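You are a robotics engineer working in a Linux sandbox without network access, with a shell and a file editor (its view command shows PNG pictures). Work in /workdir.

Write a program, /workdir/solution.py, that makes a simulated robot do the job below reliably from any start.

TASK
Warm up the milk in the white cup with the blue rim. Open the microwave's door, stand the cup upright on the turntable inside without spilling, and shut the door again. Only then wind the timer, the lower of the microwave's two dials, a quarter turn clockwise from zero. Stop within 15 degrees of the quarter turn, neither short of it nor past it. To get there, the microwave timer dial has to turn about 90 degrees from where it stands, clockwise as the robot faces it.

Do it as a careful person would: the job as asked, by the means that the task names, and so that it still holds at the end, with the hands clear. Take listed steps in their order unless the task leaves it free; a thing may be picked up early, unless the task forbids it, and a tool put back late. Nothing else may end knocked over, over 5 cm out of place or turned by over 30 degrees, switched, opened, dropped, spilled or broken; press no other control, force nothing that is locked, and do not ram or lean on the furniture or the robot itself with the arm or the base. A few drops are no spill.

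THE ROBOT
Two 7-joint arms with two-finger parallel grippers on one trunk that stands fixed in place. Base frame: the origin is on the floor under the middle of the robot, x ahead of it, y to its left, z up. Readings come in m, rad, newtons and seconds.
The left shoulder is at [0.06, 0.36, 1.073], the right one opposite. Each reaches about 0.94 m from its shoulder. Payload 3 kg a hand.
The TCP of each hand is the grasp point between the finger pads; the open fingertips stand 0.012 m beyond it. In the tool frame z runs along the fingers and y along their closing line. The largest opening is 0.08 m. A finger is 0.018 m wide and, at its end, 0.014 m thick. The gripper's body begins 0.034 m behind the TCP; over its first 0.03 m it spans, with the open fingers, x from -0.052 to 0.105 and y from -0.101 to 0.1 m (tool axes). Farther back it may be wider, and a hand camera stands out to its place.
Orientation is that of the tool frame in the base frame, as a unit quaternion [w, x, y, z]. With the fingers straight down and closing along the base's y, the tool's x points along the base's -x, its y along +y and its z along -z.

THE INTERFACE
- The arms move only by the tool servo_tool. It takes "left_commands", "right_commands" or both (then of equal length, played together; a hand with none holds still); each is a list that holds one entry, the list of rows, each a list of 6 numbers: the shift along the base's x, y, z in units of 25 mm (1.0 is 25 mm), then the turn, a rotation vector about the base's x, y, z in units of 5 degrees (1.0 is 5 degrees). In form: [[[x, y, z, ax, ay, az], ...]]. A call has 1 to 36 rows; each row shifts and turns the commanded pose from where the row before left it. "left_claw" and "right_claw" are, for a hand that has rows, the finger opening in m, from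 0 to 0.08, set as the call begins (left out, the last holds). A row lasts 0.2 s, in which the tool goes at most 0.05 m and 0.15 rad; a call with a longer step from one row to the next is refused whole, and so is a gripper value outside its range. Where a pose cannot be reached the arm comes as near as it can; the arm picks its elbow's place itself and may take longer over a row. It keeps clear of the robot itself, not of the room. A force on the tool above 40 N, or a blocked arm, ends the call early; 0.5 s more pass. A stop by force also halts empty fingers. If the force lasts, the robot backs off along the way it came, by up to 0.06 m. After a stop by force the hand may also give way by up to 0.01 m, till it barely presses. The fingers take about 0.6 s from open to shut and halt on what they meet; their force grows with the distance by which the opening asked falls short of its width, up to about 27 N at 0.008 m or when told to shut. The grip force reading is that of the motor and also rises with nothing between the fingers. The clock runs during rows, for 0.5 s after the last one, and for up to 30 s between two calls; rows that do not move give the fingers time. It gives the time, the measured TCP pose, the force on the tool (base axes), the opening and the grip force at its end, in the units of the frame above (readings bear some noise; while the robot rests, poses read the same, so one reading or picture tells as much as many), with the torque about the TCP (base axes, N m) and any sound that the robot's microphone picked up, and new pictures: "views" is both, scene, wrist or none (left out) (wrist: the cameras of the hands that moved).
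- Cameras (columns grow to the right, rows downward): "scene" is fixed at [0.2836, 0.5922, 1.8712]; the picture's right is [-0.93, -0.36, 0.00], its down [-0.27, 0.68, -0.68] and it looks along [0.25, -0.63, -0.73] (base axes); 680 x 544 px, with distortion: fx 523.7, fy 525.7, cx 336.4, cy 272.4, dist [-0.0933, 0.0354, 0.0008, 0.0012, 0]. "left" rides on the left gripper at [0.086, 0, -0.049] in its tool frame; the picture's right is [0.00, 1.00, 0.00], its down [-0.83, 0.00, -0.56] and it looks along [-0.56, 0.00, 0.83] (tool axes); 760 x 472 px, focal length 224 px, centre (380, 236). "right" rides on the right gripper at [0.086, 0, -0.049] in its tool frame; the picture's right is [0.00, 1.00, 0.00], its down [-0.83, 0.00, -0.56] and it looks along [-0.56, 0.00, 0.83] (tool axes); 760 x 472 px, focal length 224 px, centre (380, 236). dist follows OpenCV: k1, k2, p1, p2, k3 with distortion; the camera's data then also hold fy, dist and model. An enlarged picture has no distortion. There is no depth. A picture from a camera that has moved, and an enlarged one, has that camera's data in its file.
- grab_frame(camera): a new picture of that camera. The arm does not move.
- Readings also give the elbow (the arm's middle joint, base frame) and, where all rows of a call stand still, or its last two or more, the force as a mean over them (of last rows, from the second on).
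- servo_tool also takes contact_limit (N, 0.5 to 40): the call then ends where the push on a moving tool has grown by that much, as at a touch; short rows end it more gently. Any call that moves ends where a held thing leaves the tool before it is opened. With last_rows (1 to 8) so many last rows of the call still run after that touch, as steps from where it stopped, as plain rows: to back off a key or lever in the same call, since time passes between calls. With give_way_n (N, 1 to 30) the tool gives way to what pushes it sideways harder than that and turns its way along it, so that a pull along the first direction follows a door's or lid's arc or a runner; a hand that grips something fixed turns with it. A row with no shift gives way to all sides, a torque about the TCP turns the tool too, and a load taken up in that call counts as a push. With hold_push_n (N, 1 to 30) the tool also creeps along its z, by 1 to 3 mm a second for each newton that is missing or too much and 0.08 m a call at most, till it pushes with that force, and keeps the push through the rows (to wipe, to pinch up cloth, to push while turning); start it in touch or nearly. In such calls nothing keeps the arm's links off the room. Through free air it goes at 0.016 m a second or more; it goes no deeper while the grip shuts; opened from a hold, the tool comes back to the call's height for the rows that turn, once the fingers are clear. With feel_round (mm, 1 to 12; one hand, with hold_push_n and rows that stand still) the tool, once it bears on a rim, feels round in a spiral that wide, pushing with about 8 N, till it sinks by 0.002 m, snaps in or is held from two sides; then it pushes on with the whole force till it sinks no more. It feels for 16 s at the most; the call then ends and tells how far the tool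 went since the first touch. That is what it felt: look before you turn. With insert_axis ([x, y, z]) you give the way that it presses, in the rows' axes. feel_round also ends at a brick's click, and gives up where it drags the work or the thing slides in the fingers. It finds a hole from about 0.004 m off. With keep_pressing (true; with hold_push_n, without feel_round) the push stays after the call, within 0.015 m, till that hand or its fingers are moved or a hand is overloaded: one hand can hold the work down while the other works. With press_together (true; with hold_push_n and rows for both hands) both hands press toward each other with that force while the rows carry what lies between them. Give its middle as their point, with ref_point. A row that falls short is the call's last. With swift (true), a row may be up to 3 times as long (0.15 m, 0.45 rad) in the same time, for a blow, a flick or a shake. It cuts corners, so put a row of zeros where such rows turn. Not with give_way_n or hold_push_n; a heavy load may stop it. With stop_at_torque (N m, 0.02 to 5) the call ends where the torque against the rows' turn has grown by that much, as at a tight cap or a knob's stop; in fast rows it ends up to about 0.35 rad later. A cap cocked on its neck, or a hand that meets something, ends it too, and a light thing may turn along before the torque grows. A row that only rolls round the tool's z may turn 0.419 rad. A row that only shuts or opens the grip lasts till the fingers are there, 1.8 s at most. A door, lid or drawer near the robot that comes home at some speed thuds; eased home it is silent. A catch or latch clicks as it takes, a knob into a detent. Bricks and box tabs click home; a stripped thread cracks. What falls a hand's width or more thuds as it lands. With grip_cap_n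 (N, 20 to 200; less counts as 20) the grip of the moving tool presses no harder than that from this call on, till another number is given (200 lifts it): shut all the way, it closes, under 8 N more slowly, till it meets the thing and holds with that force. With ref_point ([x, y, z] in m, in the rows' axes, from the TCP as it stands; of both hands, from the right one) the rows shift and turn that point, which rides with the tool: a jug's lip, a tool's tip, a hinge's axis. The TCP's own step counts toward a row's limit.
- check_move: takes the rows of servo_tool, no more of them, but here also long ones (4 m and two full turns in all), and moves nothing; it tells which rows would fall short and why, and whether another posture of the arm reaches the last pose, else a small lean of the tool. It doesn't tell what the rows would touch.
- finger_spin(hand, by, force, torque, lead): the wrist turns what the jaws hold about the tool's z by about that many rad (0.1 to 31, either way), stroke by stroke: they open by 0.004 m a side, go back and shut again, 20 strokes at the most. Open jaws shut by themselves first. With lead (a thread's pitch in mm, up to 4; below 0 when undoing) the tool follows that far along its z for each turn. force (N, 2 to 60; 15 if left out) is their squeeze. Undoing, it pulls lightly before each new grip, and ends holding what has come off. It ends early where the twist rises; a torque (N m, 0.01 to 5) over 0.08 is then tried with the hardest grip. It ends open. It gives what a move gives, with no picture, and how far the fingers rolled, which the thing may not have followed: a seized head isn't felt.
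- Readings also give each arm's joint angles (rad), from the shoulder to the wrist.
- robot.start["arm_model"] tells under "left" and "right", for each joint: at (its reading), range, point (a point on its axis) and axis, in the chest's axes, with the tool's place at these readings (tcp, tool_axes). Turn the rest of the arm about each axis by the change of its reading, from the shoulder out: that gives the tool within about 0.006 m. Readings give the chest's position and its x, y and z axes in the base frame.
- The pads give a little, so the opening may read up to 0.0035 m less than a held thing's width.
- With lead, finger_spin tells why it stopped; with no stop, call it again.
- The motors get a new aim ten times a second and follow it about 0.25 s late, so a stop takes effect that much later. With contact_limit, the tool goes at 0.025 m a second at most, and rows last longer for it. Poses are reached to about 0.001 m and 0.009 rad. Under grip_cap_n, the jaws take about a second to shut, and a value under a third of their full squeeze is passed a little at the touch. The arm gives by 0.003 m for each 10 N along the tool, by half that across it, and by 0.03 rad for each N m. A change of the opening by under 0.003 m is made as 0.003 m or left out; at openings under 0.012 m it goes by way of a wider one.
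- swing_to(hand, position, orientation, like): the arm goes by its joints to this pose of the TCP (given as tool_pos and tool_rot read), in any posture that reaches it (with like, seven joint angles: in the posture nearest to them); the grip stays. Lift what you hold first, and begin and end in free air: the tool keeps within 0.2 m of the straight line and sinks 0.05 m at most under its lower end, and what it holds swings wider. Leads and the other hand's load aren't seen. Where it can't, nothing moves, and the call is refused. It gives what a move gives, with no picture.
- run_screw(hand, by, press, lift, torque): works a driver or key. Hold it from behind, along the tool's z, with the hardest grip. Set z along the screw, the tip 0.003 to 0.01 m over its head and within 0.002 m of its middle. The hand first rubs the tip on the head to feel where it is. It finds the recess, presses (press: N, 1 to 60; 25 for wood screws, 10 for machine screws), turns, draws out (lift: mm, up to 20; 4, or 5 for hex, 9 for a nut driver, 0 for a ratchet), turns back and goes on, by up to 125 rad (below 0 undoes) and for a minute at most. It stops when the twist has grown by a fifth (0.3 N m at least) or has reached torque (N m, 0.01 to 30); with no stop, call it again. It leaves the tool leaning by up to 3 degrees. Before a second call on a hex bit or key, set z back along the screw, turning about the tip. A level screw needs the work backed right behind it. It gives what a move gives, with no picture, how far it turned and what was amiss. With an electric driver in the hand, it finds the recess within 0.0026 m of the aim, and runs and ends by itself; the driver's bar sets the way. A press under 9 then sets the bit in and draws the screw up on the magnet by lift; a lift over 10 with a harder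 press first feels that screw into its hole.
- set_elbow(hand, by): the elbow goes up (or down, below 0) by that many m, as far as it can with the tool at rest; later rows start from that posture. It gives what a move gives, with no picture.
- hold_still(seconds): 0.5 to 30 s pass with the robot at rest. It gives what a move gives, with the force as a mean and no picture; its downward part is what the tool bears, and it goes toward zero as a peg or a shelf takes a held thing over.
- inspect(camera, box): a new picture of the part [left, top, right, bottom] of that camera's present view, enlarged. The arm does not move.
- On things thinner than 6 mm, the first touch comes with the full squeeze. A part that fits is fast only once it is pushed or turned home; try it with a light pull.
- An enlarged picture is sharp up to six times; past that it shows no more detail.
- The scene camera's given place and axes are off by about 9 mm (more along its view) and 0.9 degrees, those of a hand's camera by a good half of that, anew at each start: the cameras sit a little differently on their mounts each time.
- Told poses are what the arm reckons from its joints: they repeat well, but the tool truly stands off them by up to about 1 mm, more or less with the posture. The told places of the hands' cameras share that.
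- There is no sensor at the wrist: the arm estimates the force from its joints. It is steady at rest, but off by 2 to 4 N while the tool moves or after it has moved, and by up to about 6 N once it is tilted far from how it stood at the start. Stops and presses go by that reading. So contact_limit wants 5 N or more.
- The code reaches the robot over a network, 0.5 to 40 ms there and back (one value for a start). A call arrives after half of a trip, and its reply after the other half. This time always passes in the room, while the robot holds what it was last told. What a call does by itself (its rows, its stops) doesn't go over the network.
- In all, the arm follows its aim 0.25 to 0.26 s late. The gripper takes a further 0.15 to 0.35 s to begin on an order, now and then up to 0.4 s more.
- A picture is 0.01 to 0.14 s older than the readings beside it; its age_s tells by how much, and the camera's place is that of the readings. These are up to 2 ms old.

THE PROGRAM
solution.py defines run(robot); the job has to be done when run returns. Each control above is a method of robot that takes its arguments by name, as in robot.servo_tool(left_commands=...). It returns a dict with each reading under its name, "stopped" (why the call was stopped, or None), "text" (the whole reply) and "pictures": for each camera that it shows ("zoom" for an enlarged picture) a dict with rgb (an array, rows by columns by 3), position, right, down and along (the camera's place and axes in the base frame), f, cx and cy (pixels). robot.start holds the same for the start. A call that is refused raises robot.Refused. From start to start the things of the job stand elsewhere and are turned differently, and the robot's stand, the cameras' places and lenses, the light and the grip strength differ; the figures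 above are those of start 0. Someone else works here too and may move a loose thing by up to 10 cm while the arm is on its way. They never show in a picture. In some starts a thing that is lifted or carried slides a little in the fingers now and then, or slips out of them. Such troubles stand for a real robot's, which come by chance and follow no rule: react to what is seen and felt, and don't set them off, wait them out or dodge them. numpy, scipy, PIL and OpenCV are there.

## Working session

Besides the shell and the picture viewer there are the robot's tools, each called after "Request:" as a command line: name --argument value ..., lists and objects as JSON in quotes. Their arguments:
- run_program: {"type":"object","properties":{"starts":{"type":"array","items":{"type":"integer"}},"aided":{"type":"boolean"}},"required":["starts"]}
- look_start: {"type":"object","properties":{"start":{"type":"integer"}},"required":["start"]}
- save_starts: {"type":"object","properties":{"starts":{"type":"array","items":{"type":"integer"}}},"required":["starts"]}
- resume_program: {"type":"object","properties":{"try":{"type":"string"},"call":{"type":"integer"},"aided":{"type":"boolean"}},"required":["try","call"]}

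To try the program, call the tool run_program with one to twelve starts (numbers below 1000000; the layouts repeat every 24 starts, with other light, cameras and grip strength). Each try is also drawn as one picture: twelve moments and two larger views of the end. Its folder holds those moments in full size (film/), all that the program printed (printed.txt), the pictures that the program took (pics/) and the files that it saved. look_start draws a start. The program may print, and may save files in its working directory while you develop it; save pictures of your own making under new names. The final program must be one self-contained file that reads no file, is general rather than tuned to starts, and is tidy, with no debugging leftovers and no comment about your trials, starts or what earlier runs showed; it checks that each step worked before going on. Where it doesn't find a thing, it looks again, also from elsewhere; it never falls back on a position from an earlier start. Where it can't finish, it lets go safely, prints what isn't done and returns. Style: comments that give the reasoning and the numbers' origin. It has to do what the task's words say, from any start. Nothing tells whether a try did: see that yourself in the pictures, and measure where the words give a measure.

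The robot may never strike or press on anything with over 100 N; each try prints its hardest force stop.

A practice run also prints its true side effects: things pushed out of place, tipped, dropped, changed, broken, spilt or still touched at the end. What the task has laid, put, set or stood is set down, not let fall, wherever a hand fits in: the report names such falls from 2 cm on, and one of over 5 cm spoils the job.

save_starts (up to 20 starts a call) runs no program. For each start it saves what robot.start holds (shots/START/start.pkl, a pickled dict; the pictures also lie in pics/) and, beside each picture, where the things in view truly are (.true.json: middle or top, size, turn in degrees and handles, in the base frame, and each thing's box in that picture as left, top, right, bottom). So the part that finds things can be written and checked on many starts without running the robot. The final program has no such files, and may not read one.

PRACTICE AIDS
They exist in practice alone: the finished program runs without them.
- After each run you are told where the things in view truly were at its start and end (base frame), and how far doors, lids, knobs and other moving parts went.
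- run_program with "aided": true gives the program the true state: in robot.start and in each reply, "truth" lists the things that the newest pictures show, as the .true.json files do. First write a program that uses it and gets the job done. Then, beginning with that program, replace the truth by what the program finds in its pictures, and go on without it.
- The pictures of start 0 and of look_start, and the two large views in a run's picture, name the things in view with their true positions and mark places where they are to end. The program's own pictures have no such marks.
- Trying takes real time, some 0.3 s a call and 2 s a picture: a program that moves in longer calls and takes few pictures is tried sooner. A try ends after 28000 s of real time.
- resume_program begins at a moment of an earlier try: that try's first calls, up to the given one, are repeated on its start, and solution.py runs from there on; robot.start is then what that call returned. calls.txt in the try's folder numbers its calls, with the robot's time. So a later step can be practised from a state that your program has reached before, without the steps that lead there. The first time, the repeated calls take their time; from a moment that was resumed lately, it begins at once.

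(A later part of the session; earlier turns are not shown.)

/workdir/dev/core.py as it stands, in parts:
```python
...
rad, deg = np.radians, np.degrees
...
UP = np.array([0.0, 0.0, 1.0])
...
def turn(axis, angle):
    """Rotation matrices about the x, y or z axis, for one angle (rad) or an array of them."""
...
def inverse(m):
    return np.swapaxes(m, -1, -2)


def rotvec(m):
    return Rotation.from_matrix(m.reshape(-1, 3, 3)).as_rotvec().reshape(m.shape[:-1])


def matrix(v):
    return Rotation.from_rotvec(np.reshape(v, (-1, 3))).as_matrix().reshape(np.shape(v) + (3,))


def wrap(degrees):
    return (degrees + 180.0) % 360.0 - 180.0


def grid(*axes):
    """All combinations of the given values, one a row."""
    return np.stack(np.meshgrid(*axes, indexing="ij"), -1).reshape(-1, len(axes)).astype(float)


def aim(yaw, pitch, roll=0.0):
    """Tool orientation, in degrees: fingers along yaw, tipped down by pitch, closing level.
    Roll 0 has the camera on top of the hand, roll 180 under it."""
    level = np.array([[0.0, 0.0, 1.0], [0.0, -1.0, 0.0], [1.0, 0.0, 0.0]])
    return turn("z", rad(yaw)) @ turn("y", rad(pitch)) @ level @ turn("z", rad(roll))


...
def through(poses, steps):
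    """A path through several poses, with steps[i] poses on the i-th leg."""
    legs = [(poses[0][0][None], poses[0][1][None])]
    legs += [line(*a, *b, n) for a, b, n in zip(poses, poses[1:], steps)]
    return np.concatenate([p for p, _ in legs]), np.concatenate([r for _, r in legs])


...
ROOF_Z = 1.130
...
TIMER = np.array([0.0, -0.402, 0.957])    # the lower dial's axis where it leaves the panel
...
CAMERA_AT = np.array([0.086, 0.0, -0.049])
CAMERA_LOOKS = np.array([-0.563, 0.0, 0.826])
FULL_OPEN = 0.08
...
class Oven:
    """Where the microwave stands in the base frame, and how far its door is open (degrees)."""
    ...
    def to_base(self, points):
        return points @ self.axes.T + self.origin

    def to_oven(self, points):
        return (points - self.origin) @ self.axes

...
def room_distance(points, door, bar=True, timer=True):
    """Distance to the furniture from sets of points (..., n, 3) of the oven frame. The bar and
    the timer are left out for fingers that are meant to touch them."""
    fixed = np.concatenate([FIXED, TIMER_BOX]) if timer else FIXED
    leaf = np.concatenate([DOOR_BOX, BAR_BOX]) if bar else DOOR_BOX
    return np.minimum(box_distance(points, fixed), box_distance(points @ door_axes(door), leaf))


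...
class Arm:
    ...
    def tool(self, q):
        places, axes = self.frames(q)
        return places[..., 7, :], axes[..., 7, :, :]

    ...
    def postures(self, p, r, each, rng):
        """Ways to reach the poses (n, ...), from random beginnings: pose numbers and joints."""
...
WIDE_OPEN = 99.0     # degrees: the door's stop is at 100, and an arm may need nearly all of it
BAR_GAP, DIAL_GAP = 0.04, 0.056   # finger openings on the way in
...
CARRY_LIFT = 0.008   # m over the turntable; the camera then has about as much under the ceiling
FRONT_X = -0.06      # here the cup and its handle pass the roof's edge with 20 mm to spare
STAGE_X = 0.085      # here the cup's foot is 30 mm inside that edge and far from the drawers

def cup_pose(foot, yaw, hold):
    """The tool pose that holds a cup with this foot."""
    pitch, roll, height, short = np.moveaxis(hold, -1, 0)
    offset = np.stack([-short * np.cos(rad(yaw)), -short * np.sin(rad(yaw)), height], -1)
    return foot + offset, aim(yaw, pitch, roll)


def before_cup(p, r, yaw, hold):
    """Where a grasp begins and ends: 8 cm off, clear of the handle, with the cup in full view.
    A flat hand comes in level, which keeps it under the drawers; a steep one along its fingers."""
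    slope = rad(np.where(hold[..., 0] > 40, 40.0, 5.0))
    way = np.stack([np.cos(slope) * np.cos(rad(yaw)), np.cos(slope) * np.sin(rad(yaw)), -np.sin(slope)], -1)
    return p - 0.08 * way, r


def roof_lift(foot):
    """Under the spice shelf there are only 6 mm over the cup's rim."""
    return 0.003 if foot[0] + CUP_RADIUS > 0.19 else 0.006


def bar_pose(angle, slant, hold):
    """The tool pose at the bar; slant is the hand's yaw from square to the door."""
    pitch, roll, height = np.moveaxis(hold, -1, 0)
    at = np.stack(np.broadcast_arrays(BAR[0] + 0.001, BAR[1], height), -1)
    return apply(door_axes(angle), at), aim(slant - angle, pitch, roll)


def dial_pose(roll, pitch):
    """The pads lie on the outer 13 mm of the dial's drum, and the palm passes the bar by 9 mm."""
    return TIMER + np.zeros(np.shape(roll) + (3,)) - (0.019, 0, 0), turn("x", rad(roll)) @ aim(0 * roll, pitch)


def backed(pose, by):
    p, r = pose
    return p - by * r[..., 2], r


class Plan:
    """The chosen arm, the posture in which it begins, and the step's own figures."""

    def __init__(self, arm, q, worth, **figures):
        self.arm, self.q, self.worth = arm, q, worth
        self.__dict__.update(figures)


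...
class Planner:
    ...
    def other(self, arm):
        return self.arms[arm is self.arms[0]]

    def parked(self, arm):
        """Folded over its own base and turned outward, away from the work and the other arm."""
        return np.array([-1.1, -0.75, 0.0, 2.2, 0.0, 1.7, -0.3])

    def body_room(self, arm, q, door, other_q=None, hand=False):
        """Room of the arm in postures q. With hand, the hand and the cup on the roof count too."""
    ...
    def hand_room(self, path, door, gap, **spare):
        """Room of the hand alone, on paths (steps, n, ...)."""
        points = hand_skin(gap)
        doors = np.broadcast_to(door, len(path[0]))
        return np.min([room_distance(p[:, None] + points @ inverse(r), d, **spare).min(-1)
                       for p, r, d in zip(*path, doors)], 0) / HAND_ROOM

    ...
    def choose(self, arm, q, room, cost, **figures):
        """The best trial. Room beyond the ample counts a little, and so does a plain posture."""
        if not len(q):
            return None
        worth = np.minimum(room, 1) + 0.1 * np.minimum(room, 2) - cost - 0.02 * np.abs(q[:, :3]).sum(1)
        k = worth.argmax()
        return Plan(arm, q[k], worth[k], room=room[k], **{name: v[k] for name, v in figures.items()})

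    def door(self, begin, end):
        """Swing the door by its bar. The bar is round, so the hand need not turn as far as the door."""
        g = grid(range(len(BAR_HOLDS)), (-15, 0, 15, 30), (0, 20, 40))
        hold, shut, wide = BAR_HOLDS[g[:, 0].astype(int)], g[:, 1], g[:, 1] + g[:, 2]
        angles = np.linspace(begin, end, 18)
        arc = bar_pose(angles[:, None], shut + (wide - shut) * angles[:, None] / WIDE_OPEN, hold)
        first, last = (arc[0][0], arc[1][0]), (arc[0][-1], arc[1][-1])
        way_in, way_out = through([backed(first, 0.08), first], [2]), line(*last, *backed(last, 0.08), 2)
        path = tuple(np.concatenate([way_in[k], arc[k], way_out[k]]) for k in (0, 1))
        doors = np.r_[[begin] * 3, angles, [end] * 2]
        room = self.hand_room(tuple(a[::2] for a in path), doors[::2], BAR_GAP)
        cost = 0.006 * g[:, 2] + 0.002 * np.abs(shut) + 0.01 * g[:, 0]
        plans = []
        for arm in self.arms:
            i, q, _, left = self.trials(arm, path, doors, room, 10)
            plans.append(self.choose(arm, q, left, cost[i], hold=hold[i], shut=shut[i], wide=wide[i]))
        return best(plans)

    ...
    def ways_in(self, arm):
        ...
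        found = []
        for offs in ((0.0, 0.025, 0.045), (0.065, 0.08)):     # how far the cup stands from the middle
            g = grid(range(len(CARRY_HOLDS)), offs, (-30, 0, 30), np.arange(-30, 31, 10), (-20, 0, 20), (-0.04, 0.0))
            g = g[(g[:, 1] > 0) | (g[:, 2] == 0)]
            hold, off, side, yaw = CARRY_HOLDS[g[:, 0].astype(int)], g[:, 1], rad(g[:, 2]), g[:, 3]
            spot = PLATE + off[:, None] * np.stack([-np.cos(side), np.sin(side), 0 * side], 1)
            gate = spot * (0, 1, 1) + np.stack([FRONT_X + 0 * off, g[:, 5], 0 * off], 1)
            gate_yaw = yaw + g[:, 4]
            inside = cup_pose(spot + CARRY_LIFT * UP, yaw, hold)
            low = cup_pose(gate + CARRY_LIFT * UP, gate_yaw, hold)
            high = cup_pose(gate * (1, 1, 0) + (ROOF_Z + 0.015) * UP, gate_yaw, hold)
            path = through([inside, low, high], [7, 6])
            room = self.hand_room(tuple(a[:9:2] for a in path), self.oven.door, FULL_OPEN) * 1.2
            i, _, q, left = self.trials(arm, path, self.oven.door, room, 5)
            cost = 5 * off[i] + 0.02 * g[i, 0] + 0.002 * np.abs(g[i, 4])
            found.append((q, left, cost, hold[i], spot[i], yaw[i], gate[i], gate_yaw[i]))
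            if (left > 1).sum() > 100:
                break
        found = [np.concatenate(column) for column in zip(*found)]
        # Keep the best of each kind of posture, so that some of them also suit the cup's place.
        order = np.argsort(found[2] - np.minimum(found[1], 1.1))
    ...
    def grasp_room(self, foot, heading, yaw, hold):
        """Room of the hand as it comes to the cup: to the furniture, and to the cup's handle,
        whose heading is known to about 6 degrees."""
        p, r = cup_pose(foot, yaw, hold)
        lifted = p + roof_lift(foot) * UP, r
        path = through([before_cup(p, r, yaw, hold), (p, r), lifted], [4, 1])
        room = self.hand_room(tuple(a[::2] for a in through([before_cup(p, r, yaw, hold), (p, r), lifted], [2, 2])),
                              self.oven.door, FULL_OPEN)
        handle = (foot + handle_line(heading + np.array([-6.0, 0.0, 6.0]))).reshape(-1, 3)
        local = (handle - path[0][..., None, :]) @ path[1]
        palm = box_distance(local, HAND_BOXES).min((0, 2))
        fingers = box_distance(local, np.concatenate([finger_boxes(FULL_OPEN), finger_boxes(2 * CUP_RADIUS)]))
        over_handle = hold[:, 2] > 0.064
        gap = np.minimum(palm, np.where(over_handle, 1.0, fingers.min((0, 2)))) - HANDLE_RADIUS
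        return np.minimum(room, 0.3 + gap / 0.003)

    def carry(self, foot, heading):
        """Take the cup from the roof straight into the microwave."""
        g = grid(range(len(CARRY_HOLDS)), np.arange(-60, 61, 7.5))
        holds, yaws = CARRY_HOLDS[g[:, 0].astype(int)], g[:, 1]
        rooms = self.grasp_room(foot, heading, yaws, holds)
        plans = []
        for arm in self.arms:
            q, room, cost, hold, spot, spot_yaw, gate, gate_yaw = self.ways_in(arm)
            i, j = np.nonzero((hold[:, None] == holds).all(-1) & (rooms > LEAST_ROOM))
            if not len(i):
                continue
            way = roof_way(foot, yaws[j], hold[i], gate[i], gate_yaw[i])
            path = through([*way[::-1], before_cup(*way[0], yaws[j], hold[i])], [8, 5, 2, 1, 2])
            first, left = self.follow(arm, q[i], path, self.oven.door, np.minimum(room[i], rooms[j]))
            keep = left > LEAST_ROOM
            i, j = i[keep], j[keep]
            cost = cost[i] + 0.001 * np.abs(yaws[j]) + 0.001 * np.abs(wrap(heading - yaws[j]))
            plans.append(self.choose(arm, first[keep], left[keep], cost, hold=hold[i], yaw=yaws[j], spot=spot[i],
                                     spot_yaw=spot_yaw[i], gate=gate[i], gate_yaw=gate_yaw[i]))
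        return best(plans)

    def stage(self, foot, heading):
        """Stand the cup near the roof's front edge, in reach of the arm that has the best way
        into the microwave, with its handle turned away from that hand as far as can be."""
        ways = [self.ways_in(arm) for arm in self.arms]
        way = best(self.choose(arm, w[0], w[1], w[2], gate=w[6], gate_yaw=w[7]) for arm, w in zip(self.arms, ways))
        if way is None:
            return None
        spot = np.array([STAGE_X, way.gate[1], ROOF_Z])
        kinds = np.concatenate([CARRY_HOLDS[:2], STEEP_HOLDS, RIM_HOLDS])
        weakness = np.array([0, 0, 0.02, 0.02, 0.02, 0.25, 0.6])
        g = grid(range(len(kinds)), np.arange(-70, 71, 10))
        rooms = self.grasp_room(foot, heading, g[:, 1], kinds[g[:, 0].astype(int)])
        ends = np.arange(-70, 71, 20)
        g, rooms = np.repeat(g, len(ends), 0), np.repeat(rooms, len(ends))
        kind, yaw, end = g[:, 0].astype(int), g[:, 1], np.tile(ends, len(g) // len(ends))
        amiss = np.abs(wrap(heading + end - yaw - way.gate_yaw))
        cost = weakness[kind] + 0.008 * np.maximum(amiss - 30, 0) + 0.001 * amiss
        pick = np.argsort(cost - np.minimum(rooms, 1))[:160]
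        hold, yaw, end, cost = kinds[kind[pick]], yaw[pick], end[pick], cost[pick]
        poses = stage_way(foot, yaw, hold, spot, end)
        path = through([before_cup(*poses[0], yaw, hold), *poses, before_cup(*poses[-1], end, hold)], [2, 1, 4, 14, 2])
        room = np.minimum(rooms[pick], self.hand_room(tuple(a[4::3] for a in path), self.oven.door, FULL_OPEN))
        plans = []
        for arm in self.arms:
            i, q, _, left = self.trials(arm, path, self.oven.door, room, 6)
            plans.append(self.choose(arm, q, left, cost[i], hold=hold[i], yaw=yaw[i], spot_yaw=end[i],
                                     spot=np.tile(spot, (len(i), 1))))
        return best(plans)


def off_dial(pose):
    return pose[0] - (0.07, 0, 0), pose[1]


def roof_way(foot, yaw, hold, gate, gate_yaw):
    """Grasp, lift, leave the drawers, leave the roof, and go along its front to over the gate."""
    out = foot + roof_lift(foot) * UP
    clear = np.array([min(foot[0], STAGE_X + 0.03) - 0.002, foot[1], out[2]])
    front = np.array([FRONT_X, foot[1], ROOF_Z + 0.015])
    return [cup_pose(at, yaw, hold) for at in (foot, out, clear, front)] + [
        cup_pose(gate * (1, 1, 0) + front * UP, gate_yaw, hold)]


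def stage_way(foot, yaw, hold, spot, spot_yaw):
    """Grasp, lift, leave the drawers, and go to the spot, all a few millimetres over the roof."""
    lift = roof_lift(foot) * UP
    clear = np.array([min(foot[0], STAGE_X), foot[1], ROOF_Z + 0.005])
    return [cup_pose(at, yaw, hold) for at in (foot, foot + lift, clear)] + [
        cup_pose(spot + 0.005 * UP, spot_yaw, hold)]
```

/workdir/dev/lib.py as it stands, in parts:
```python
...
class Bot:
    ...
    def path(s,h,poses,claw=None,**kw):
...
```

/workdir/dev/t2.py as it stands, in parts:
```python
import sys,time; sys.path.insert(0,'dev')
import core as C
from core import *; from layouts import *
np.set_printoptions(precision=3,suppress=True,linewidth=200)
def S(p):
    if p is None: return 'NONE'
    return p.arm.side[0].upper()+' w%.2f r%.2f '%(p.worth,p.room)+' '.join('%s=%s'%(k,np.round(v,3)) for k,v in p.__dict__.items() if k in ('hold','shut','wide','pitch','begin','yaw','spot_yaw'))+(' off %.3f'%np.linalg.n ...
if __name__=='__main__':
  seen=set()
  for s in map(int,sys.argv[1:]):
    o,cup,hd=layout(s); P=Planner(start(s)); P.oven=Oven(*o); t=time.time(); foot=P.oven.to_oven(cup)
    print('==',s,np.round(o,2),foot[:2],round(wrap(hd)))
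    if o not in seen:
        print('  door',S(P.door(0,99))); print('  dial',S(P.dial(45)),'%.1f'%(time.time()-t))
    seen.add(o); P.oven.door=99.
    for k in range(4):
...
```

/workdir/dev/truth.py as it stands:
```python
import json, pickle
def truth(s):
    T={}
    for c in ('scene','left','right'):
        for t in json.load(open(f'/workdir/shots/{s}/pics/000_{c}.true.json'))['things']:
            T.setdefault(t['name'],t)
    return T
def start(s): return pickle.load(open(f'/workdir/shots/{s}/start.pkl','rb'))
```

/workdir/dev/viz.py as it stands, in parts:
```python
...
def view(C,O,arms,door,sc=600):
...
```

View /workdir/start0/pics/000_scene.png

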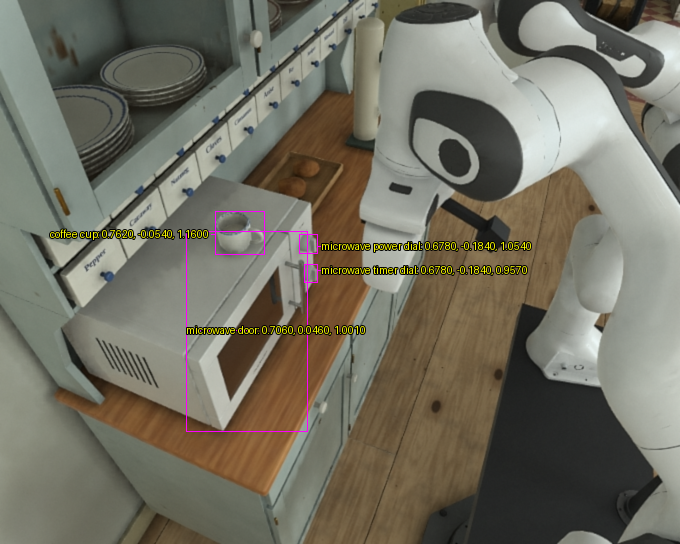

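View /workdir/start0/pics/000_right.png

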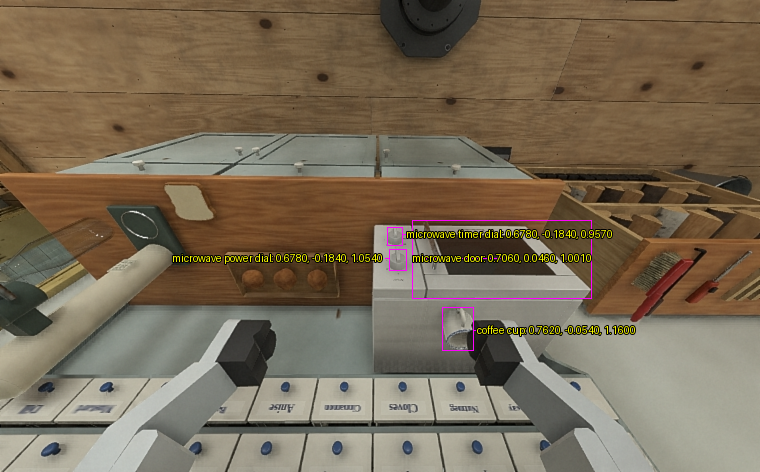

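```bash
cd /workdir; python -c "
import sys; sys.path.insert(0,'dev')
from truth import *
import numpy as np
np.set_printoptions(precision=3,suppress=True,linewidth=200)
for s in range(28):
    S=start(s); print(s,np.array(S['left_tool_pos']),np.array(S['right_tool_pos']),S['left_tool_rot'],S['chest position'],[round(S['pictures'][c]['f'],1) for c in ('left','right','scene')])
print(S.keys()); print({k:v for k,v in S['pictures']['left'].items() if k!='rgb'}); print(S['text'][:1500])
import json; print(json.dumps(truth(0),indent=0)[:3000].replace('\n',' '))
"; cat runs/005_start0/printed.txt | head -40; ls runs/005_start0
```

```text
0 [0.385 0.143 1.429] [ 0.425 -0.233  1.408] [0.0, -0.001, 1.0, 0.0] [0.0, -0.0001, 1.0729] [223.6, 223.6, 523.7]
1 [0.319 0.103 1.448] [ 0.362 -0.194  1.463] [0.0, 0.001, 1.0, 0.001] [0.0, 0.0, 1.073] [223.6, 223.6, 529.4]
2 [0.428 0.324 1.434] [ 0.479 -0.08   1.346] [0.0, 0.0, 1.0, 0.0] [0.0002, -0.0, 1.0731] [223.6, 223.6, 662.6]
3 [ 0.409 -0.035  1.347] [ 0.354 -0.332  1.464] [0.001, 0.0, 1.0, -0.001] [-0.0002, 0.0, 1.0729] [223.6, 223.6, 556.9]
4 [0.451 0.179 1.413] [ 0.377 -0.163  1.424] [0.0, 0.0, 1.0, 0.0] [-0.0001, 0.0001, 1.073] [223.6, 223.6, 631.9]
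5 [0.401 0.272 1.427] [ 0.325 -0.085  1.45 ] [0.0, 0.001, 1.0, 0.0] [-0.0, -0.0, 1.073] [223.6, 223.6, 662.6]
6 [0.336 0.001 1.399] [ 0.361 -0.48   1.421] [0.0, -0.001, 1.0, 0.0] [0.0001, -0.0001, 1.073] [223.6, 223.6, 606.8]
7 [0.447 0.285 1.412] [ 0.398 -0.101  1.405] [0.0, 0.0, 1.0, 0.0] [-0.0, 0.0002, 1.0729] [223.6, 223.6, 617.2]
8 [0.368 0.182 1.45 ] [ 0.401 -0.083  1.397] [0.0, 0.0, 1.0, 0.0] [-0.0, -0.0001, 1.073] [223.6, 223.6, 662.6]
9 [0.327 0.075 1.424] [ 0.364 -0.32   1.453] [0.001, -0.001, 1.0, 0.004] [0.0001, -0.0, 1.0728] [223.6, 223.6, 582.7]
10 [0.408 0.052 1.378] [ 0.458 -0.376  1.369] [-0.001, 0.0, 1.0, 0.0] [0.0001, -0.0, 1.0729] [223.6, 223.6, 635.5]
11 [0.374 0.308 1.445] [ 0.41  -0.022  1.371] [0.001, 0.001, 1.0, 0.0] [0.0, 0.0, 1.0731] [223.6, 223.6, 534.1]
12 [0.318 0.107 1.437] [ 0.421 -0.24   1.368] [0.0, 0.0, 1.0, 0.0] [-0.0, 0.0, 1.0729] [223.6, 223.6, 662.6]
13 [0.387 0.14  1.413] [ 0.453 -0.277  1.397] [0.0, 0.0, 1.0, 0.001] [0.0, 0.0, 1.073] [223.6, 223.6, 662.6]
14 [0.456 0.165 1.394] [ 0.308 -0.134  1.452] [0.0, 0.0, 1.0, 0.0] [0.0, 0.0001, 1.0729] [223.6, 223.6, 604.4]
15 [0.353 0.211 1.467] [ 0.333 -0.05   1.422] [0.0, 0.0, 1.0, 0.0] [-0.0001, -0.0002, 1.073] [223.6, 223.6, 662.6]
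16 [0.445 0.367 1.369] [ 0.408 -0.04   1.347] [0.0, 0.0, 1.0, 0.0] [0.0, -0.0, 1.0729] [223.6, 223.6, 662.6]
17 [0.424 0.235 1.375] [ 0.47  -0.119  1.369] [0.0, 0.001, 1.0, 0.0] [0.0001, -0.0001, 1.0729] [223.6, 223.6, 648.3]
18 [0.31  0.13  1.467] [ 0.428 -0.228  1.43 ] [0.001, -0.001, 1.0, -0.002] [0.0001, 0.0001, 1.0728] [223.6, 223.6, 662.6]
19 [0.333 0.048 1.436] [ 0.4   -0.274  1.371] [0.0, 0.0, 1.0, 0.0] [-0.0001, 0.0001, 1.073] [223.6, 223.6, 548.0]
20 [0.386 0.137 1.437] [ 0.444 -0.195  1.408] [0.001, 0.001, 1.0, -0.001] [0.0001, -0.0, 1.0731] [223.6, 223.6, 629.2]
21 [0.423 0.236 1.393] [ 0.45  -0.181  1.397] [0.001, 0.001, 1.0, 0.0] [-0.0001, -0.0002, 1.0731] [223.6, 223.6, 529.9]
22 [0.391 0.126 1.421] [ 0.343 -0.226  1.466] [0.0, 0.0, 1.0, 0.0] [-0.0001, 0.0001, 1.073] [223.6, 223.6, 559.2]
23 [0.323 0.092 1.439] [ 0.405 -0.267  1.434] [-0.001, 0.0, 1.0, 0.0] [-0.0002, -0.0, 1.073] [223.6, 223.6, 662.6]
24 [0.51  0.226 1.366] [ 0.459 -0.233  1.399] [0.0, 0.0, 1.0, 0.0] [0.0, 0.0, 1.073] [223.6, 223.6, 620.3]
25 [0.385 0.144 1.433] [ 0.457 -0.164  1.393] [0.0, -0.002, 1.0, 0.0] [0.0001, 0.0002, 1.0732] [223.6, 223.6, 662.6]
26 [0.33  0.245 1.473] [ 0.332 -0.051  1.421] [-0.001, 0.0, 1.0, 0.0] [-0.0, 0.0001, 1.0728] [223.6, 223.6, 532.7]
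27 [ 0.408 -0.042  1.346] [ 0.316 -0.368  1.451] [0.0, 0.001, 1.0, 0.0] [-0.0, 0.0001, 1.0731] [223.6, 223.6, 582.9]
dict_keys(['stopped', 'text', 'time_s', 'left_tool_pos', 'left_tool_rot', 'left_ft_force', 'left_wrist_torque', 'left_finger_gap', 'left_grip_force', 'left_joint angles', 'left_elbow', 'right_tool_pos', 'right_tool_rot', 'right_ft_force', 'right_wrist_torque', 'right_finger_gap', 'right_grip_force', 'right_joint angles', 'right_elbow', 'chest position', 'chest axes', 'pictures', 'arm_model'])
{'position': array([ 0.323, -0.042,  1.396]), 'right': array([ 0.001,  1.   , -0.001]), 'down': array([ 0.827, -0.001,  0.563]), 'along': array([ 0.563, -0.001, -0.827]), 'f': 223.6, 'cx': 380.0, 'cy': 236.0, 'age_s': 0.048}
time_s: 0.0
left_tool_pos: [0.4082, -0.0416, 1.3463]
left_tool_rot: [0.0, 0.001, 1.0, 0.0]
left_ft_force: [0.0, 0.0, 0.0]
left_wrist_torque: [0.0, 0.0, 0.0]
left_finger_gap: 0.0801
left_grip_force: 0.1
left_joint angles: [0.81, 0.014, 0.047, 1.332, 0.0, 1.794, 0.855]
left_elbow: [0.1171, 0.2939, 1.3879]
right_tool_pos: [0.3156, -0.3678, 1.4509]
right_tool_rot: [0.001, 0.0, 1.0, 0.0]
right_ft_force: [0.0, 0.0, 0.0]
right_wrist_torque: [0.0, 0.0, 0.0]
right_finger_gap: 0.0801
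right_grip_force: 0.1
right_joint angles: [0.094, -0.602, -0.056, 1.599, -0.037, 2.143, 0.028]
right_elbow: [-0.0499, -0.3749, 1.3801]
chest position: [-0.0, 0.0001, 1.0731]
chest axes: [[1.0, -0.0004, 0.0], [0.0004, 1.0, 0.0], [0.0, 0.0, 1.0]]
{ "microwave door": { "name": "microwave door", "centre": [ 0.706, 0.046, 1.001 ], "handles": [ [ 0.654, -0.099, 1.001 ] ], "moves": "turns", "axis": [ 0.0, 0.0, -1.0 ], "pivot": [ 0.692, 0.218, 0.995 ], "now": 0.0, "shut_open": [ 0.0, 100.0 ], "box": [ 186, 231, 307, 431 ] }, "coffee cup": { "name": "coffee cup", "centre": [ 0.762, -0.054, 1.16 ], "size": [ 0.097, 0.065, 0.06 ], "yaw": -172.0, "tilt": 0, "foot_top_z": [ 1.13, 1.19 ], "box": [ 215, 211, 264, 254 ] }, "microwave timer dial": { "name": "microwave timer dial", "centre": [ 0.678, -0.184, 0.957 ], "handles": [ [ 0.678, -0.184, 0.957 ] ], "moves": "turns", "axis": [ 1.0, 0.0, 0.0 ], "pivot": [ 0.692, -0.184, 0.957 ], "now": 0.0, "shut_open": [ 0.0, 300.0 ], "box": [ 304, 264, 317, 282 ] }, "microwave power dial": { "name": "microwave power dial", "centre": [ 0.678, -0.184, 1.054 ], "handles": [ [ 0.678, -0.184, 1.054 ] ], "moves": "turns", "axis": [ 1.0, 0.0, 0.0 ], "pivot": [ 0.692, -0.184, 1.054 ], "now": 180.0, "shut_open": [ 0.0, 180.0 ], "box": [ 299, 234, 317, 253 ] } }
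servo t 2.5 left [0.5039, 0.0021, 1.22] q [0.311, -0.239, 0.422, 2.094, -0.41, 0.848, 0.956] F [1.7, -1.0, -0.4] T [0.16, 0.19, 0.14] gap 0.08 0.0 stop None None
servo t 4.4 left [0.5939, -0.0999, 1.1008] q [0.363, 0.298, 0.461, 1.768, -0.801, 0.799, 1.264] F [1.7, 0.3, -1.7] T [-0.04, 0.12, 0.07] gap 0.04 0.1 stop None None
servo t 7.7 left [0.6538, -0.0989, 1.0695] q [0.372, 0.464, 0.408, 1.616, -0.857, 0.773, 1.23] F [1.0, 0.1, -1.3] T [0.03, 0.07, 0.02] gap 0.04 0.0 stop None None
servo t 9.8 left [0.654, -0.0989, 1.0698] q [0.372, 0.463, 0.408, 1.616, -0.857, 0.773, 1.232] F [1.5, -0.4, -2.6] T [0.12, 0.12, 0.15] gap 0.012 26.6 stop None None
servo t 10.7 left [0.6524, -0.0987, 1.0699] q [0.368, 0.457, 0.41, 1.623, -0.853, 0.77, 1.229] F [4.6, -3.3, -2.9] T [0.27, 0.04, -0.01] gap 0.012 27.2 stop None None
1, -0.0001, 1.0]]
servo t 11.6 left [0.6493, -0.0984, 1.0698] q [0.363, 0.449, 0.414, 1.637, -0.85, 0.761, 1.22] F [4.9, -1.5, -1.7] T [-0.08, -0.2, 0.04] gap 0.012 27.4 stop None None
1, -0.0001, 1.0]]
servo t 12.5 left [0.6424, -0.0975, 1.0698] q [0.354, 0.429, 0.421, 1.669, -0.845, 0.74, 1.208] F [5.8, -2.2, -2.8] T [0.07, 0.03, -0.03] gap 0.012 26.8 stop None None
1, -0.0001, 1.0]]
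servo t 14.6 left [0.6202, -0.0931, 1.0696] q [0.326, 0.361, 0.442, 1.772, -0.827, 0.677, 1.171] F [2.8, -0.2, -1.0] T [0.04, 0.25, -0.04] gap 0.012 27.1 stop None None
0.0, 1.0]]
servo t 16.7 left [0.5008, -0.0375, 1.0699] q [0.178, -0.058, 0.538, 2.36, -0.346, 0.241, 0.503] F [3.5, -1.4, -5.7] T [0.1, 0.25, -0.05] gap 0.012 27.1 stop None None
3, -0.0001, 1.0]]
servo t 18.6 left [0.4032, 0.0819, 1.0699] q [0.764, -0.525, -0.073, 2.798, 0.473, 0.319, -0.728] F [5.2, 1.4, -5.2] T [-0.24, -0.01, 0.06] gap 0.0118 26.6 stop None None
3, -0.0002, 1.0]]
servo t 20.7 left [0.3764, 0.2666, 1.0699] q [0.642, -0.86, -0.62, 2.808, 0.178, 1.002, -1.515] F [6.8, -2.4, -6.9] T [-0.27, 0.07, -0.07] gap 0.0118 26.6 stop None None
0.0, 1.0]]
servo t 24.0 left [0.3763, 0.2662, 1.0685] q [0.639, -0.855, -0.614, 2.81, 0.178, 0.997, -1.506] F [-0.6, -0.4, 0.2] T [-0.09, 0.16, 0.07] gap 0.0499 0.1 stop None None
servo t 25.1 left [0.3761, 0.3185, 1.1233] q [0.564, -0.92, -0.635, 2.674, 0.12, 1.223, -1.517] F [-0.4, -0.4, 0.6] T [-0.08, 0.09, 0.02] gap 0.0499 0.1 stop None None
servo t 27.0 left [0.3773, 0.3666, 1.3192] q [0.625, -0.848, -0.588, 2.114, 0.171, 1.684, -1.391] F [0.3, -0.6, -1.3] T [-0.11, 0.12, -0.01] gap 0.0499 0.0 stop None None
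swing t 30.7 right [0.4999, -0.1199, 1.1993] q [0.443, -0.503, 0.185, 2.601, -2.159, 0.75, -0.723] F [3.5, -0.2, -0.8] T [0.36, -0.26, -0.12] gap 0.08 0.1 stop None None
servo t 32.9 right [0.5504, -0.02, 1.0004] q [0.513, 0.298, 0.339, 2.405, -2.349, 1.501, -0.396] F [4.0, 2.0, -2.2] T [0.27, -0.48, -0.4] gap 0.08 0.2 stop None None
servo t 34.3 right [0.6204, 0.0299, 0.94] q [0.557, 0.658, 0.269, 2.068, -2.468, 1.613, -0.41] F [3.9, 2.1, -0.6] T [0.32, -0.33, -0.4] gap 0.08 0.1 stop None None
servo t 36.1 right [0.5795, -0.1199, 0.9601] q [0.419, 0.342, 0.138, 2.555, -2.794, 1.613, -0.133] F [4.5, 4.4, -2.4] T [0.43, -0.4, -0.62] gap 0.08 0.1 stop None None
servo t 38.0 right [0.6004, -0.0001, 1.1001] q [0.466, 0.091, 0.253, 2.176, -2.066, 0.834, -0.771] F [1.9, 3.0, -0.7] T [0.14, -0.19, -0.46] gap 0.08 0.0 stop None None
b2.pkl
b2.png
c0.pkl
c0.png
c1.pkl
c1.png
c2.pkl
c2.png
c3.pkl
c3.png
calls.txt
film
film.png
pics
printed.txt
s2.pkl
s2.png
solution.py
```

```bash
cd /workdir; cat > src/00_head.py <<'EOF'
"""Warm up the milk: open the microwave, stand the cup on its turntable, shut it, wind the timer.

The program fits a wire model of the microwave to pictures from both hand cameras, which also
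tells how those cameras sit on their mounts. Every motion is then tried on a model of the arms
and the furniture before it is made, and every step is checked by eye or by feel.
"""
EOF
python - <<'EOF'
import re
s=open('/workdir/src/40_plan.py').read()
s=s.replace('''            inside = cup_pose(spot + CARRY_LIFT * UP, yaw, hold)
            low = cup_pose(gate + CARRY_LIFT * UP, gate_yaw, hold)
            high = cup_pose(gate * (1, 1, 0) + (ROOF_Z + 0.015) * UP, gate_yaw, hold)
            path = through([inside, low, high], [7, 6])
''','''            path = through([cup_pose(*stop, hold) for stop in cavity_way(spot, yaw, gate, gate_yaw)], [2, 6, 6])
''')
s=s.replace('''            way = roof_way(foot, yaws[j], hold[i], gate[i], gate_yaw[i])
''','''            way = [cup_pose(*stop, hold[i]) for stop in roof_way(foot, yaws[j], gate[i], gate_yaw[i])]
''')
s=s.replace('''        poses = stage_way(foot, yaw, hold, spot, end)
''','''        poses = [cup_pose(*stop, hold) for stop in stage_way(foot, yaw, spot, end)]
''')
s=s.replace('''        lifted = p + roof_lift(foot) * UP, r
        path = through([before_cup(p, r, yaw, hold), (p, r), lifted], [4, 1])
        room = self.hand_room(tuple(a[::2] for a in through([before_cup(p, r, yaw, hold), (p, r), lifted], [2, 2])),
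                              self.oven.door, FULL_OPEN)
''','''        path = through([before_cup(p, r, yaw, hold), (p, r), (p + roof_lift(foot) * UP, r)], [4, 2])
        room = self.hand_room(tuple(a[::2] for a in path), self.oven.door, FULL_OPEN)
''')
i=s.index('def off_dial'); s=s[:i].rstrip()+'\n'
ways='''def off_dial(pose):
    return pose[0] - (0.07, 0, 0), pose[1]


def heading_to(yaw):
    return np.stack([np.cos(rad(yaw)), np.sin(rad(yaw)), 0 * yaw], -1)


# The cup's ways, as lists of (foot, the hand's yaw).
def roof_way(foot, yaw, gate, gate_yaw):
    """Lift, leave the drawers, leave the roof, and go along its front to over the gate."""
    lifted = foot + roof_lift(foot) * UP
    clear = np.array([min(foot[0], STAGE_X + 0.03) - 0.002, foot[1], lifted[2]])
    front = np.array([FRONT_X, foot[1], HIGH_Z])
    return [(foot, yaw), (lifted, yaw), (clear, yaw), (front, yaw), (gate * (1, 1, 0) + HIGH_Z * UP, gate_yaw)]


def cavity_way(spot, yaw, gate, gate_yaw):
    """From the turntable out through the gate, and up. The first 5 cm go straight back, so that
    the open fingers can leave the cup by the same way."""
    inside = spot + CARRY_LIFT * UP
    return [(inside, yaw), (inside - 0.05 * heading_to(yaw), yaw), (gate + CARRY_LIFT * UP, gate_yaw),
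            (gate * (1, 1, 0) + HIGH_Z * UP, gate_yaw)]


def stage_way(foot, yaw, spot, spot_yaw):
    """Lift, leave the drawers, and go to the spot, all a few millimetres over the roof."""
    clear = np.array([min(foot[0], STAGE_X), foot[1], ROOF_Z + 0.005])
    return [(foot, yaw), (foot + roof_lift(foot) * UP, yaw), (clear, yaw), (spot + 0.005 * UP, spot_yaw)]


class Plan:'''
s=s.replace('class Plan:',ways,1)
s=s.replace('''STAGE_X = 0.085 ''','''HIGH_Z = ROOF_Z + 0.015
STAGE_X = 0.085 ''')
s=s.replace('''    offset = np.stack([-short * np.cos(rad(yaw)), -short * np.sin(rad(yaw)), height], -1)
    return foot + offset, aim(yaw, pitch, roll)''','''    return foot - short[..., None] * heading_to(yaw) + height[..., None] * UP, aim(yaw, pitch, roll)''')
s=s.replace('''    slope = rad(np.where(hold[..., 0] > 40, 40.0, 5.0))
    way = np.stack([np.cos(slope) * np.cos(rad(yaw)), np.cos(slope) * np.sin(rad(yaw)), -np.sin(slope)], -1)
    return p - 0.08 * way, r''','''    return p - by * aim(yaw, np.where(hold[..., 0] > 40, 40.0, 5.0))[..., 2], r''')
s=s.replace('def before_cup(p, r, yaw, hold):','def before_cup(p, r, yaw, hold, by=0.08):')
s=s.replace('''    def door(self, begin, end):''','''    def route(self, arm, begin, end, other_q):
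        """Postures that lead through free air from one posture to another: straight, or by way
        of one or two out of many random ones. Near the ends as little room will do as they have."""
        def room(q):
            return self.body_room(arm, q, self.oven.door if self.oven else 0, other_q, hand=True)

        def free(a, b):
            a, b = np.broadcast_arrays(a, b)
            good = np.ones(len(a), bool)
            steps = np.linspace(0, 1, 4 * int(np.abs(b - a).max(initial=0) / 0.16 + 1) + 1)[1:].reshape(-1, 4)
            for t in steps.T[[1, 3, 0, 2]]:   # at most 0.04 rad apart in the end, coarsely first
                q = a[good] + t[:, None, None] * (b - a)[good]
                need = np.minimum(tight[0] + 2 * np.abs(q - begin).max(-1), tight[1] + 2 * np.abs(q - end).max(-1))
                good[good] = (room(q) > np.minimum(need, 1.2) - 0.1).all(0)
            return good

        def length(a, b):
            return np.linalg.norm((a - b) * (1, 1, 1, 1, 0.5, 0.5, 0.3), axis=-1)

        tight = room(np.array([begin, end]))
        if free(begin[None], end)[0]:
            return [end]
        for spread in (0.3, 0.5, 0.7, 0.9):
            mix = self.rng.dirichlet((0.6, 0.6, 0.4), 500) @ np.array([begin, end, self.parked(arm)])
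            vias = mix + self.rng.normal(0, spread, mix.shape)
            vias = vias[room(vias) > 1.5][:100]
            near, far = vias[free(vias, begin)], vias[free(vias, end)]
            a, b = np.repeat(near, len(far), 0), np.tile(far, (len(near), 1))
            order = np.argsort(length(begin, a) + 1.2 * length(a, b) + length(b, end))[:100]
            for k in order[free(a[order], b[order])][:1]:
                return [a[k], b[k], end]
        return None

    def look(self, arm, now, target, views):
        """A posture from which the hand's camera sees the target; views are rows of distance,
        yaw, pitch, roll and cost. The target then lies 20 degrees off the fingers' direction,
        in the half of the picture that they leave free."""
        gaze = aim(*views[:, 1:4].T)
        eye, r = target - views[:, :1] * gaze[..., 2], gaze @ turn("y", rad(20))
        sight = eye[:, None] + np.linspace(0, 0.75, 12)[:, None] * (target - eye)[:, None]
        clear = np.flatnonzero(room_distance(sight, self.oven.door).min(1) > 0.02)
        i, q = arm.postures(*self.oven.pose((eye - r @ CAMERA_AT)[clear], r[clear]), 6, self.rng)
        room = self.body_room(arm, q, self.oven.door, hand=True)
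        i, q, room = clear[i[room > 1.3]], q[room > 1.3], room[room > 1.3]
        return self.choose(arm, q, room, views[i, 4] + 0.03 * np.abs(q - now).sum(1), view=views[i])

    def door(self, begin, end):''')
open('/workdir/src/40_plan.py','w').write(s)
EOF
cat > src/50_moves.py <<'EOF'
# ---------------------------------------------------------------------------------------------
# Moving.
# ---------------------------------------------------------------------------------------------
ROW_TIME, MOST_ROWS = 0.2, 36
BRISK, CALM, CREEP = 0.16, 0.09, 0.02   # top speeds in m/s: empty, with milk, into contact


class Body:
    """The robot's controls, in terms of postures and of poses in the oven frame."""

    def __init__(self, robot, planner):
        self.robot, self.planner, self.now = robot, planner, robot.start
        # Rows count from the commanded pose, which under load is not the measured one.
        self.aims = {arm: self.measured(arm) for arm in planner.arms}

    def read(self, arm, name):
        return np.array(self.now[f"{arm.side}_{name}"])

    def joints(self, arm):
        return self.read(arm, "joint angles")

    def measured(self, arm):
        """The tool's pose in the base frame."""
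        return self.read(arm, "tool_pos"), Rotation.from_quat(np.roll(self.read(arm, "tool_rot"), -1)).as_matrix()

    def pose(self, arm):
        """The commanded pose in the oven frame."""
        p, r = self.aims[arm]
        return self.planner.oven.to_oven(p), self.planner.oven.axes.T @ r

    def play(self, arm, rows, claw=None, **options):
        if claw is not None:
            options[f"{arm.side}_claw"] = float(claw)
        self.now = self.robot.servo_tool(**{f"{arm.side}_commands": [np.asarray(rows).tolist()]}, **options)
        return self.now["stopped"]

    def trace(self, arm, curve, speed, **options):
        """Lead the tool along curve(t), t from 0 to 1, easing in and out so that the milk stays
        calm. Tells whether it got to the end."""
        def steps(t):
            p, r = self.planner.oven.pose(*curve(t))
            p, r = np.concatenate([[self.aims[arm][0]], p]), np.concatenate([[self.aims[arm][1]], r])
            return p[1:], r[1:], np.diff(p, axis=0), rotvec(r[1:] @ inverse(r[:-1]))

        *_, shifts, turns = steps(np.linspace(0, 1, 12))
        length = np.maximum(np.linalg.norm(shifts, axis=1), 0.3 * np.linalg.norm(turns, axis=1)).sum()
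        n = int(1.5 * length / (speed * ROW_TIME)) + 2   # the eased top speed is 1.5 times the mean
        t = np.arange(1, n + 1) / n
        p, r, shifts, turns = steps(t * t * (3 - 2 * t))
        rows = np.c_[shifts / 0.025, deg(turns) / 5]     # servo_tool's units
        for part in np.array_split(np.arange(n), -(-n // MOST_ROWS)):
            stopped = self.play(arm, rows[part], **options)
            self.aims[arm] = p[part[-1]], r[part[-1]]
            if stopped or np.linalg.norm(self.measured(arm)[0] - p[part[-1]]) > 0.012:
                self.aims[arm] = self.measured(arm)
                return False
        return True

    def move(self, arm, pose, speed=BRISK, **options):
        p, r = self.pose(arm)
        spin = rotvec(pose[1] @ r.T)
        return self.trace(arm, lambda t: (p + t[:, None] * (pose[0] - p), matrix(t[:, None] * spin) @ r),
                          speed, **options)

    def grip(self, arm, opening):
        """Set the fingers, give them their 1.4 s at the worst, and tell the opening."""
        self.play(arm, np.zeros((6, 6)), claw=opening)
        return float(self.read(arm, "finger_gap"))

    def swing(self, arm, end):
        """Go straight by the joints, in hops so short that swing_to has no other way to take."""
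        begin = self.joints(arm)
        for q in np.linspace(begin, end, int(np.ceil(np.abs(end - begin).max() / 0.6)) + 1)[1:]:
            p, r = arm.tool(q)
            try:
                self.now = self.robot.swing_to(hand=arm.side, position=p.tolist(), like=q.tolist(),
                                               orientation=np.roll(Rotation.from_matrix(r).as_quat(), 1).tolist())
            except self.robot.Refused:
                return False
            arrived = not self.now["stopped"] and np.abs(self.joints(arm) - q).max() < 0.1
            self.aims[arm] = (p, r) if arrived else self.measured(arm)
            if not arrived:
                return False
        return True

    def reach(self, arm, end):
        """Go to a posture through free air, by another route if the robot turns one down."""
        for _ in range(4):
            if np.abs(self.joints(arm) - end).max() < 0.02:
                return True
            route = self.planner.route(arm, self.joints(arm), end, self.joints(self.planner.other(arm)))
            if route and all(self.swing(arm, q) for q in route):
                return True
        return False

    def park(self, arm):
        return self.reach(arm, self.planner.parked(arm))

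    def travel(self, plan):
        """Park the other arm and go to where the plan begins."""
        self.park(self.planner.other(plan.arm))
        return self.reach(plan.arm, plan.q)
EOF
cat > dev/aid_job.py <<'EOF'

import pickle, time
np.set_printoptions(precision=4,suppress=True,linewidth=200)
_play=Body.play
def play(self,arm,rows,claw=None,**o):
    s=_play(self,arm,rows,claw,**o); l=self.now; h=arm.side
    print('   play',len(rows),'t',l['time_s'],h,l[h+'_tool_pos'],'F',l[h+'_ft_force'],'T',l[h+'_wrist_torque'],'gap',l[h+'_finger_gap'],l[h+'_grip_force'],'stop',s,[x for x in l['text'].split('\n') if 'sound' in x or 'hear' in x]); return s
Body.play=play
_swing=Body.swing
def swing(self,arm,end):
    r=_swing(self,arm,end); print('   swing',arm.side,r,'t',self.now['time_s'],self.joints(arm),'err',np.abs(self.joints(arm)-end).max().round(3),self.now['stopped']); return r
Body.swing=swing
def project(pic,P):
    d=np.asarray(P,float)-pic['position']; z=d@pic['along']
    return np.stack([pic['cx']+pic['f']*(d@pic['right'])/z,pic['cy']+pic['f']*(d@pic['down'])/z],-1)
class Job:
    def __init__(s,robot):
        s.robot=robot; s.P=Planner(robot.start); s.B=Body(robot,s.P); s.n=0; s.T={}
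        s.note(robot.start)
        T=s.T; t=T['microwave timer dial']; D=T['microwave door']
        s.P.oven=Oven(D['pivot'][0],D['pivot'][1],0,deg(np.arctan2(t['axis'][1],t['axis'][0])))
        s.P.oven.door=float(D['now'])
        pickle.dump(robot.start,open('start.pkl','wb'))
    def note(s,r):
        for t in r.get('truth') or []: s.T[t['name']]=t
    def cup(s):
        c=s.T['coffee cup']; a=rad(c['yaw']); ax=np.array(c['centre'])-.016*np.array([np.cos(a),np.sin(a),0]); ax[2]=c['foot_top_z'][0]
        return s.P.oven.to_oven(ax),wrap(c['yaw']-s.P.oven.yaw)
    def shot(s,arm,name,pts=None):
        if pts is None:
            r=s.robot.grab_frame(camera=arm.side); pic=r['pictures'][arm.side]
        else:
            p,R=s.B.measured(arm); al=R@CAMERA_LOOKS; ri=R[:,1]
            uv=project(dict(position=p+R@CAMERA_AT,along=al,right=ri,down=np.cross(al,ri),f=223.6,cx=380,cy=236),s.P.oven.to_base(pts))
            lo=np.clip(uv.min(0)-12,0,(740,452)); hi=np.clip(uv.max(0)+12,20,(760,472))
            r=s.robot.inspect(camera=arm.side,box=[int(x) for x in (*lo,*hi)]); pic=r['pictures']['zoom']
        s.note(r); s.n+=1
        pickle.dump(dict(pic=pic,side=arm.side,truth=dict(s.T),now={k:v for k,v in s.B.now.items() if k not in('pictures','truth')}),open(f'{s.n:02d}_{name}.pkl','wb'))
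    def cup_pts(s): return s.cup()[0]+grid((-.06,.06),(-.06,.06),(0,.06))
    def survey(s):
        P,B=s.P,s.B; front=grid((0,.1),(-.46,0),(.87,1.13)); P.cup=s.cup()[0]
        for arm in P.arms: s.shot(arm,'oven',front)
        for arm in P.arms:
            B.park(P.other(arm))
            g=grid((.3,.38,.46),np.arange(-45,46,15),(30,40),(0,)); v=np.c_[g,g[:,0]+.002*np.abs(g[:,1])]
            p=P.look(arm,B.joints(arm),np.array([.03,-.22,1.07]),v); print('look',p.view); assert B.travel(p)
            s.shot(arm,'oven',front); s.shot(arm,'cup',s.cup_pts()); y0=p.view[1]
            g=grid((.3,.38,.46),np.arange(-50,51,10),(5,15),(-60,0,60)); v=np.c_[g,g[:,0]-.01*np.minimum(np.abs(g[:,1]-y0),45)]
            p=P.look(arm,B.joints(arm),np.array([.0,-.22,1.0]),v); print('look',p.view); assert B.travel(p)
            s.shot(arm,'oven',front)
    def door(s,begin,end):
        P,B=s.P,s.B; p=P.door(begin,end); arm=p.arm; print('door',arm.side,p.room,p.hold,p.shut,p.wide)
        def at(a): return bar_pose(a,p.shut+(p.wide-p.shut)*a/WIDE_OPEN,p.hold)
        assert B.travel(p); s.shot(arm,'bar')
        B.grip(arm,BAR_GAP)
        B.move(arm,at(np.float64(begin)),CALM); print('gap',B.grip(arm,0))
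        if end>begin: print(B.trace(arm,lambda t:at(begin+t*(end-begin)),.12))
        else:
            print(B.trace(arm,lambda t:at(begin+t*(4-begin)),.12))
            print(B.trace(arm,lambda t:at(4-4.2*t),CREEP))
        B.grip(arm,BAR_GAP); B.move(arm,backed(B.pose(arm),.08)); s.shot(arm,'bar'); P.oven.door=float(end); B.grip(arm,FULL_OPEN)
        print('door now',s.T['microwave door']['now'])
    def put(s):
        P,B=s.P,s.B
        for k in range(6):
            foot,hd=s.cup(); P.cup=foot; p=P.carry(foot,hd); final=p is not None and (p.room>.8 or k>0)
            if not final: p=P.stage(foot,hd)
            arm=p.arm; print('carry' if final else 'stage',arm.side,foot,hd,p.room,p.hold,p.yaw,p.spot,p.spot_yaw)
            assert B.travel(p); s.shot(arm,'pre')
            f2,h2=s.cup()
            if np.linalg.norm(f2-foot)>.005: print('MOVED',f2,h2); continue
            g=cup_pose(foot,p.yaw,p.hold)
            B.move(arm,before_cup(*g,p.yaw,p.hold,.048),CALM); s.shot(arm,'near')
            f2,h2=s.cup()
            if np.linalg.norm(f2-foot)>.005: print('MOVED',f2,h2); B.move(arm,before_cup(*g,p.yaw,p.hold)); continue
            B.move(arm,g,CALM); s.shot(arm,'at'); print('gap',B.grip(arm,0)); s.shot(arm,'held')
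            if final:
                inn=cavity_way(p.spot,p.spot_yaw,p.gate,p.gate_yaw); way=roof_way(foot,p.yaw,p.gate,p.gate_yaw)[1:]+inn[2::-1]
            else: way=stage_way(foot,p.yaw,p.spot,p.spot_yaw)[1:]
            for i,stop in enumerate(way):
                print(B.move(arm,cup_pose(*stop,p.hold),CALM))
                if i in (2,4,6): s.shot(arm,'carried'); print('   cup',s.cup(),s.T['coffee cup']['tilt'],'aim',stop[0])
            print('down',B.move(arm,cup_pose(p.spot-.003*UP,p.spot_yaw,p.hold),.006,contact_limit=5))
            B.grip(arm,FULL_OPEN)
            if final:
                for stop in inn[1:3]: B.move(arm,cup_pose(*stop,p.hold),CALM); s.shot(arm,'placed')
                print('   cup',s.cup(),s.T['coffee cup']['tilt']); P.cup=None
                B.move(arm,cup_pose(*inn[3],p.hold)); return
            B.move(arm,before_cup(*B.pose(arm),p.spot_yaw,p.hold),CALM); s.shot(arm,'pre')
    def dial(s):
        P,B=s.P,s.B; p=P.dial(45); arm=p.arm; print('dial',arm.side,p.room,p.pitch,p.begin)
        assert B.travel(p); B.grip(arm,DIAL_GAP); pts=TIMER+grid((-.034,0),(-.035,.035),(-.035,.035)); s.shot(arm,'dial',pts); s.shot(arm,'dialw')
        for k in range(2):
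            a=dial_pose(p.begin,p.pitch); B.move(arm,off_dial(a)); B.move(arm,a,CALM); print('gap',B.grip(arm,0))
            print(B.trace(arm,lambda t:dial_pose(p.begin+45*t,p.pitch),CALM)); B.grip(arm,DIAL_GAP)
            B.move(arm,off_dial(B.pose(arm)),CALM); s.shot(arm,'dial',pts); print('dial',s.T['microwave timer dial']['now'])
        B.move(arm,off_dial(a)); s.shot(arm,'dial',pts)
        B.park(arm); s.note(s.robot.grab_frame(camera='scene')); print('dial',s.T['microwave timer dial']['now'])
def run(robot):
    j=Job(robot); j.survey(); j.door(0,WIDE_OPEN); j.put(); j.door(j.T['microwave door']['now'],0); j.dial()
EOF
cat > dev/build_aid.sh <<'EOF'
cd /workdir; cat src/[012345]*.py > dev/core.py; cat dev/core.py dev/aid_job.py > solution.py
EOF
sh dev/build_aid.sh; python dev/t2.py 0 16
```

```text
== 0 [0.69 0.22 0.   0.  ] [ 0.086 -0.27 ] -172
  door L w1.08 r1.12 hold=[ 68.    180.      1.074] shut=0.0 wide=0.0
  dial L w1.10 r1.40 pitch=0.0 begin=-22.5 0.4
  stage R w0.70 r1.54 hold=[ 52.    180.      0.053   0.   ] yaw=-40.0 spot_yaw=50 -> -82.0
  carry R w0.96 r0.98 hold=[18.     0.     0.046  0.006] yaw=-22.5 spot_yaw=-10.0 off 0.000 3.1
== 16 [ 0.62  0.36  0.   45.  ] [ 0.129 -0.104] 80
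  door L w0.77 r0.77 hold=[ 68.    180.      1.074] shut=-15.0 wide=-15.0
  dial R w1.08 r1.06 pitch=0.0 begin=-22.5 0.3
  carry L w0.30 r0.77 hold=[26.     0.     0.043  0.008] yaw=37.5 spot_yaw=20.0 off 0.080 1.5
  stage L w1.14 r1.94 hold=[26.     0.     0.043  0.008] yaw=40.0 spot_yaw=10 -> 50.0
  carry L w0.33 r0.84 hold=[26.     0.     0.043  0.008] yaw=0.0 spot_yaw=20.0 off 0.080 2.2
```

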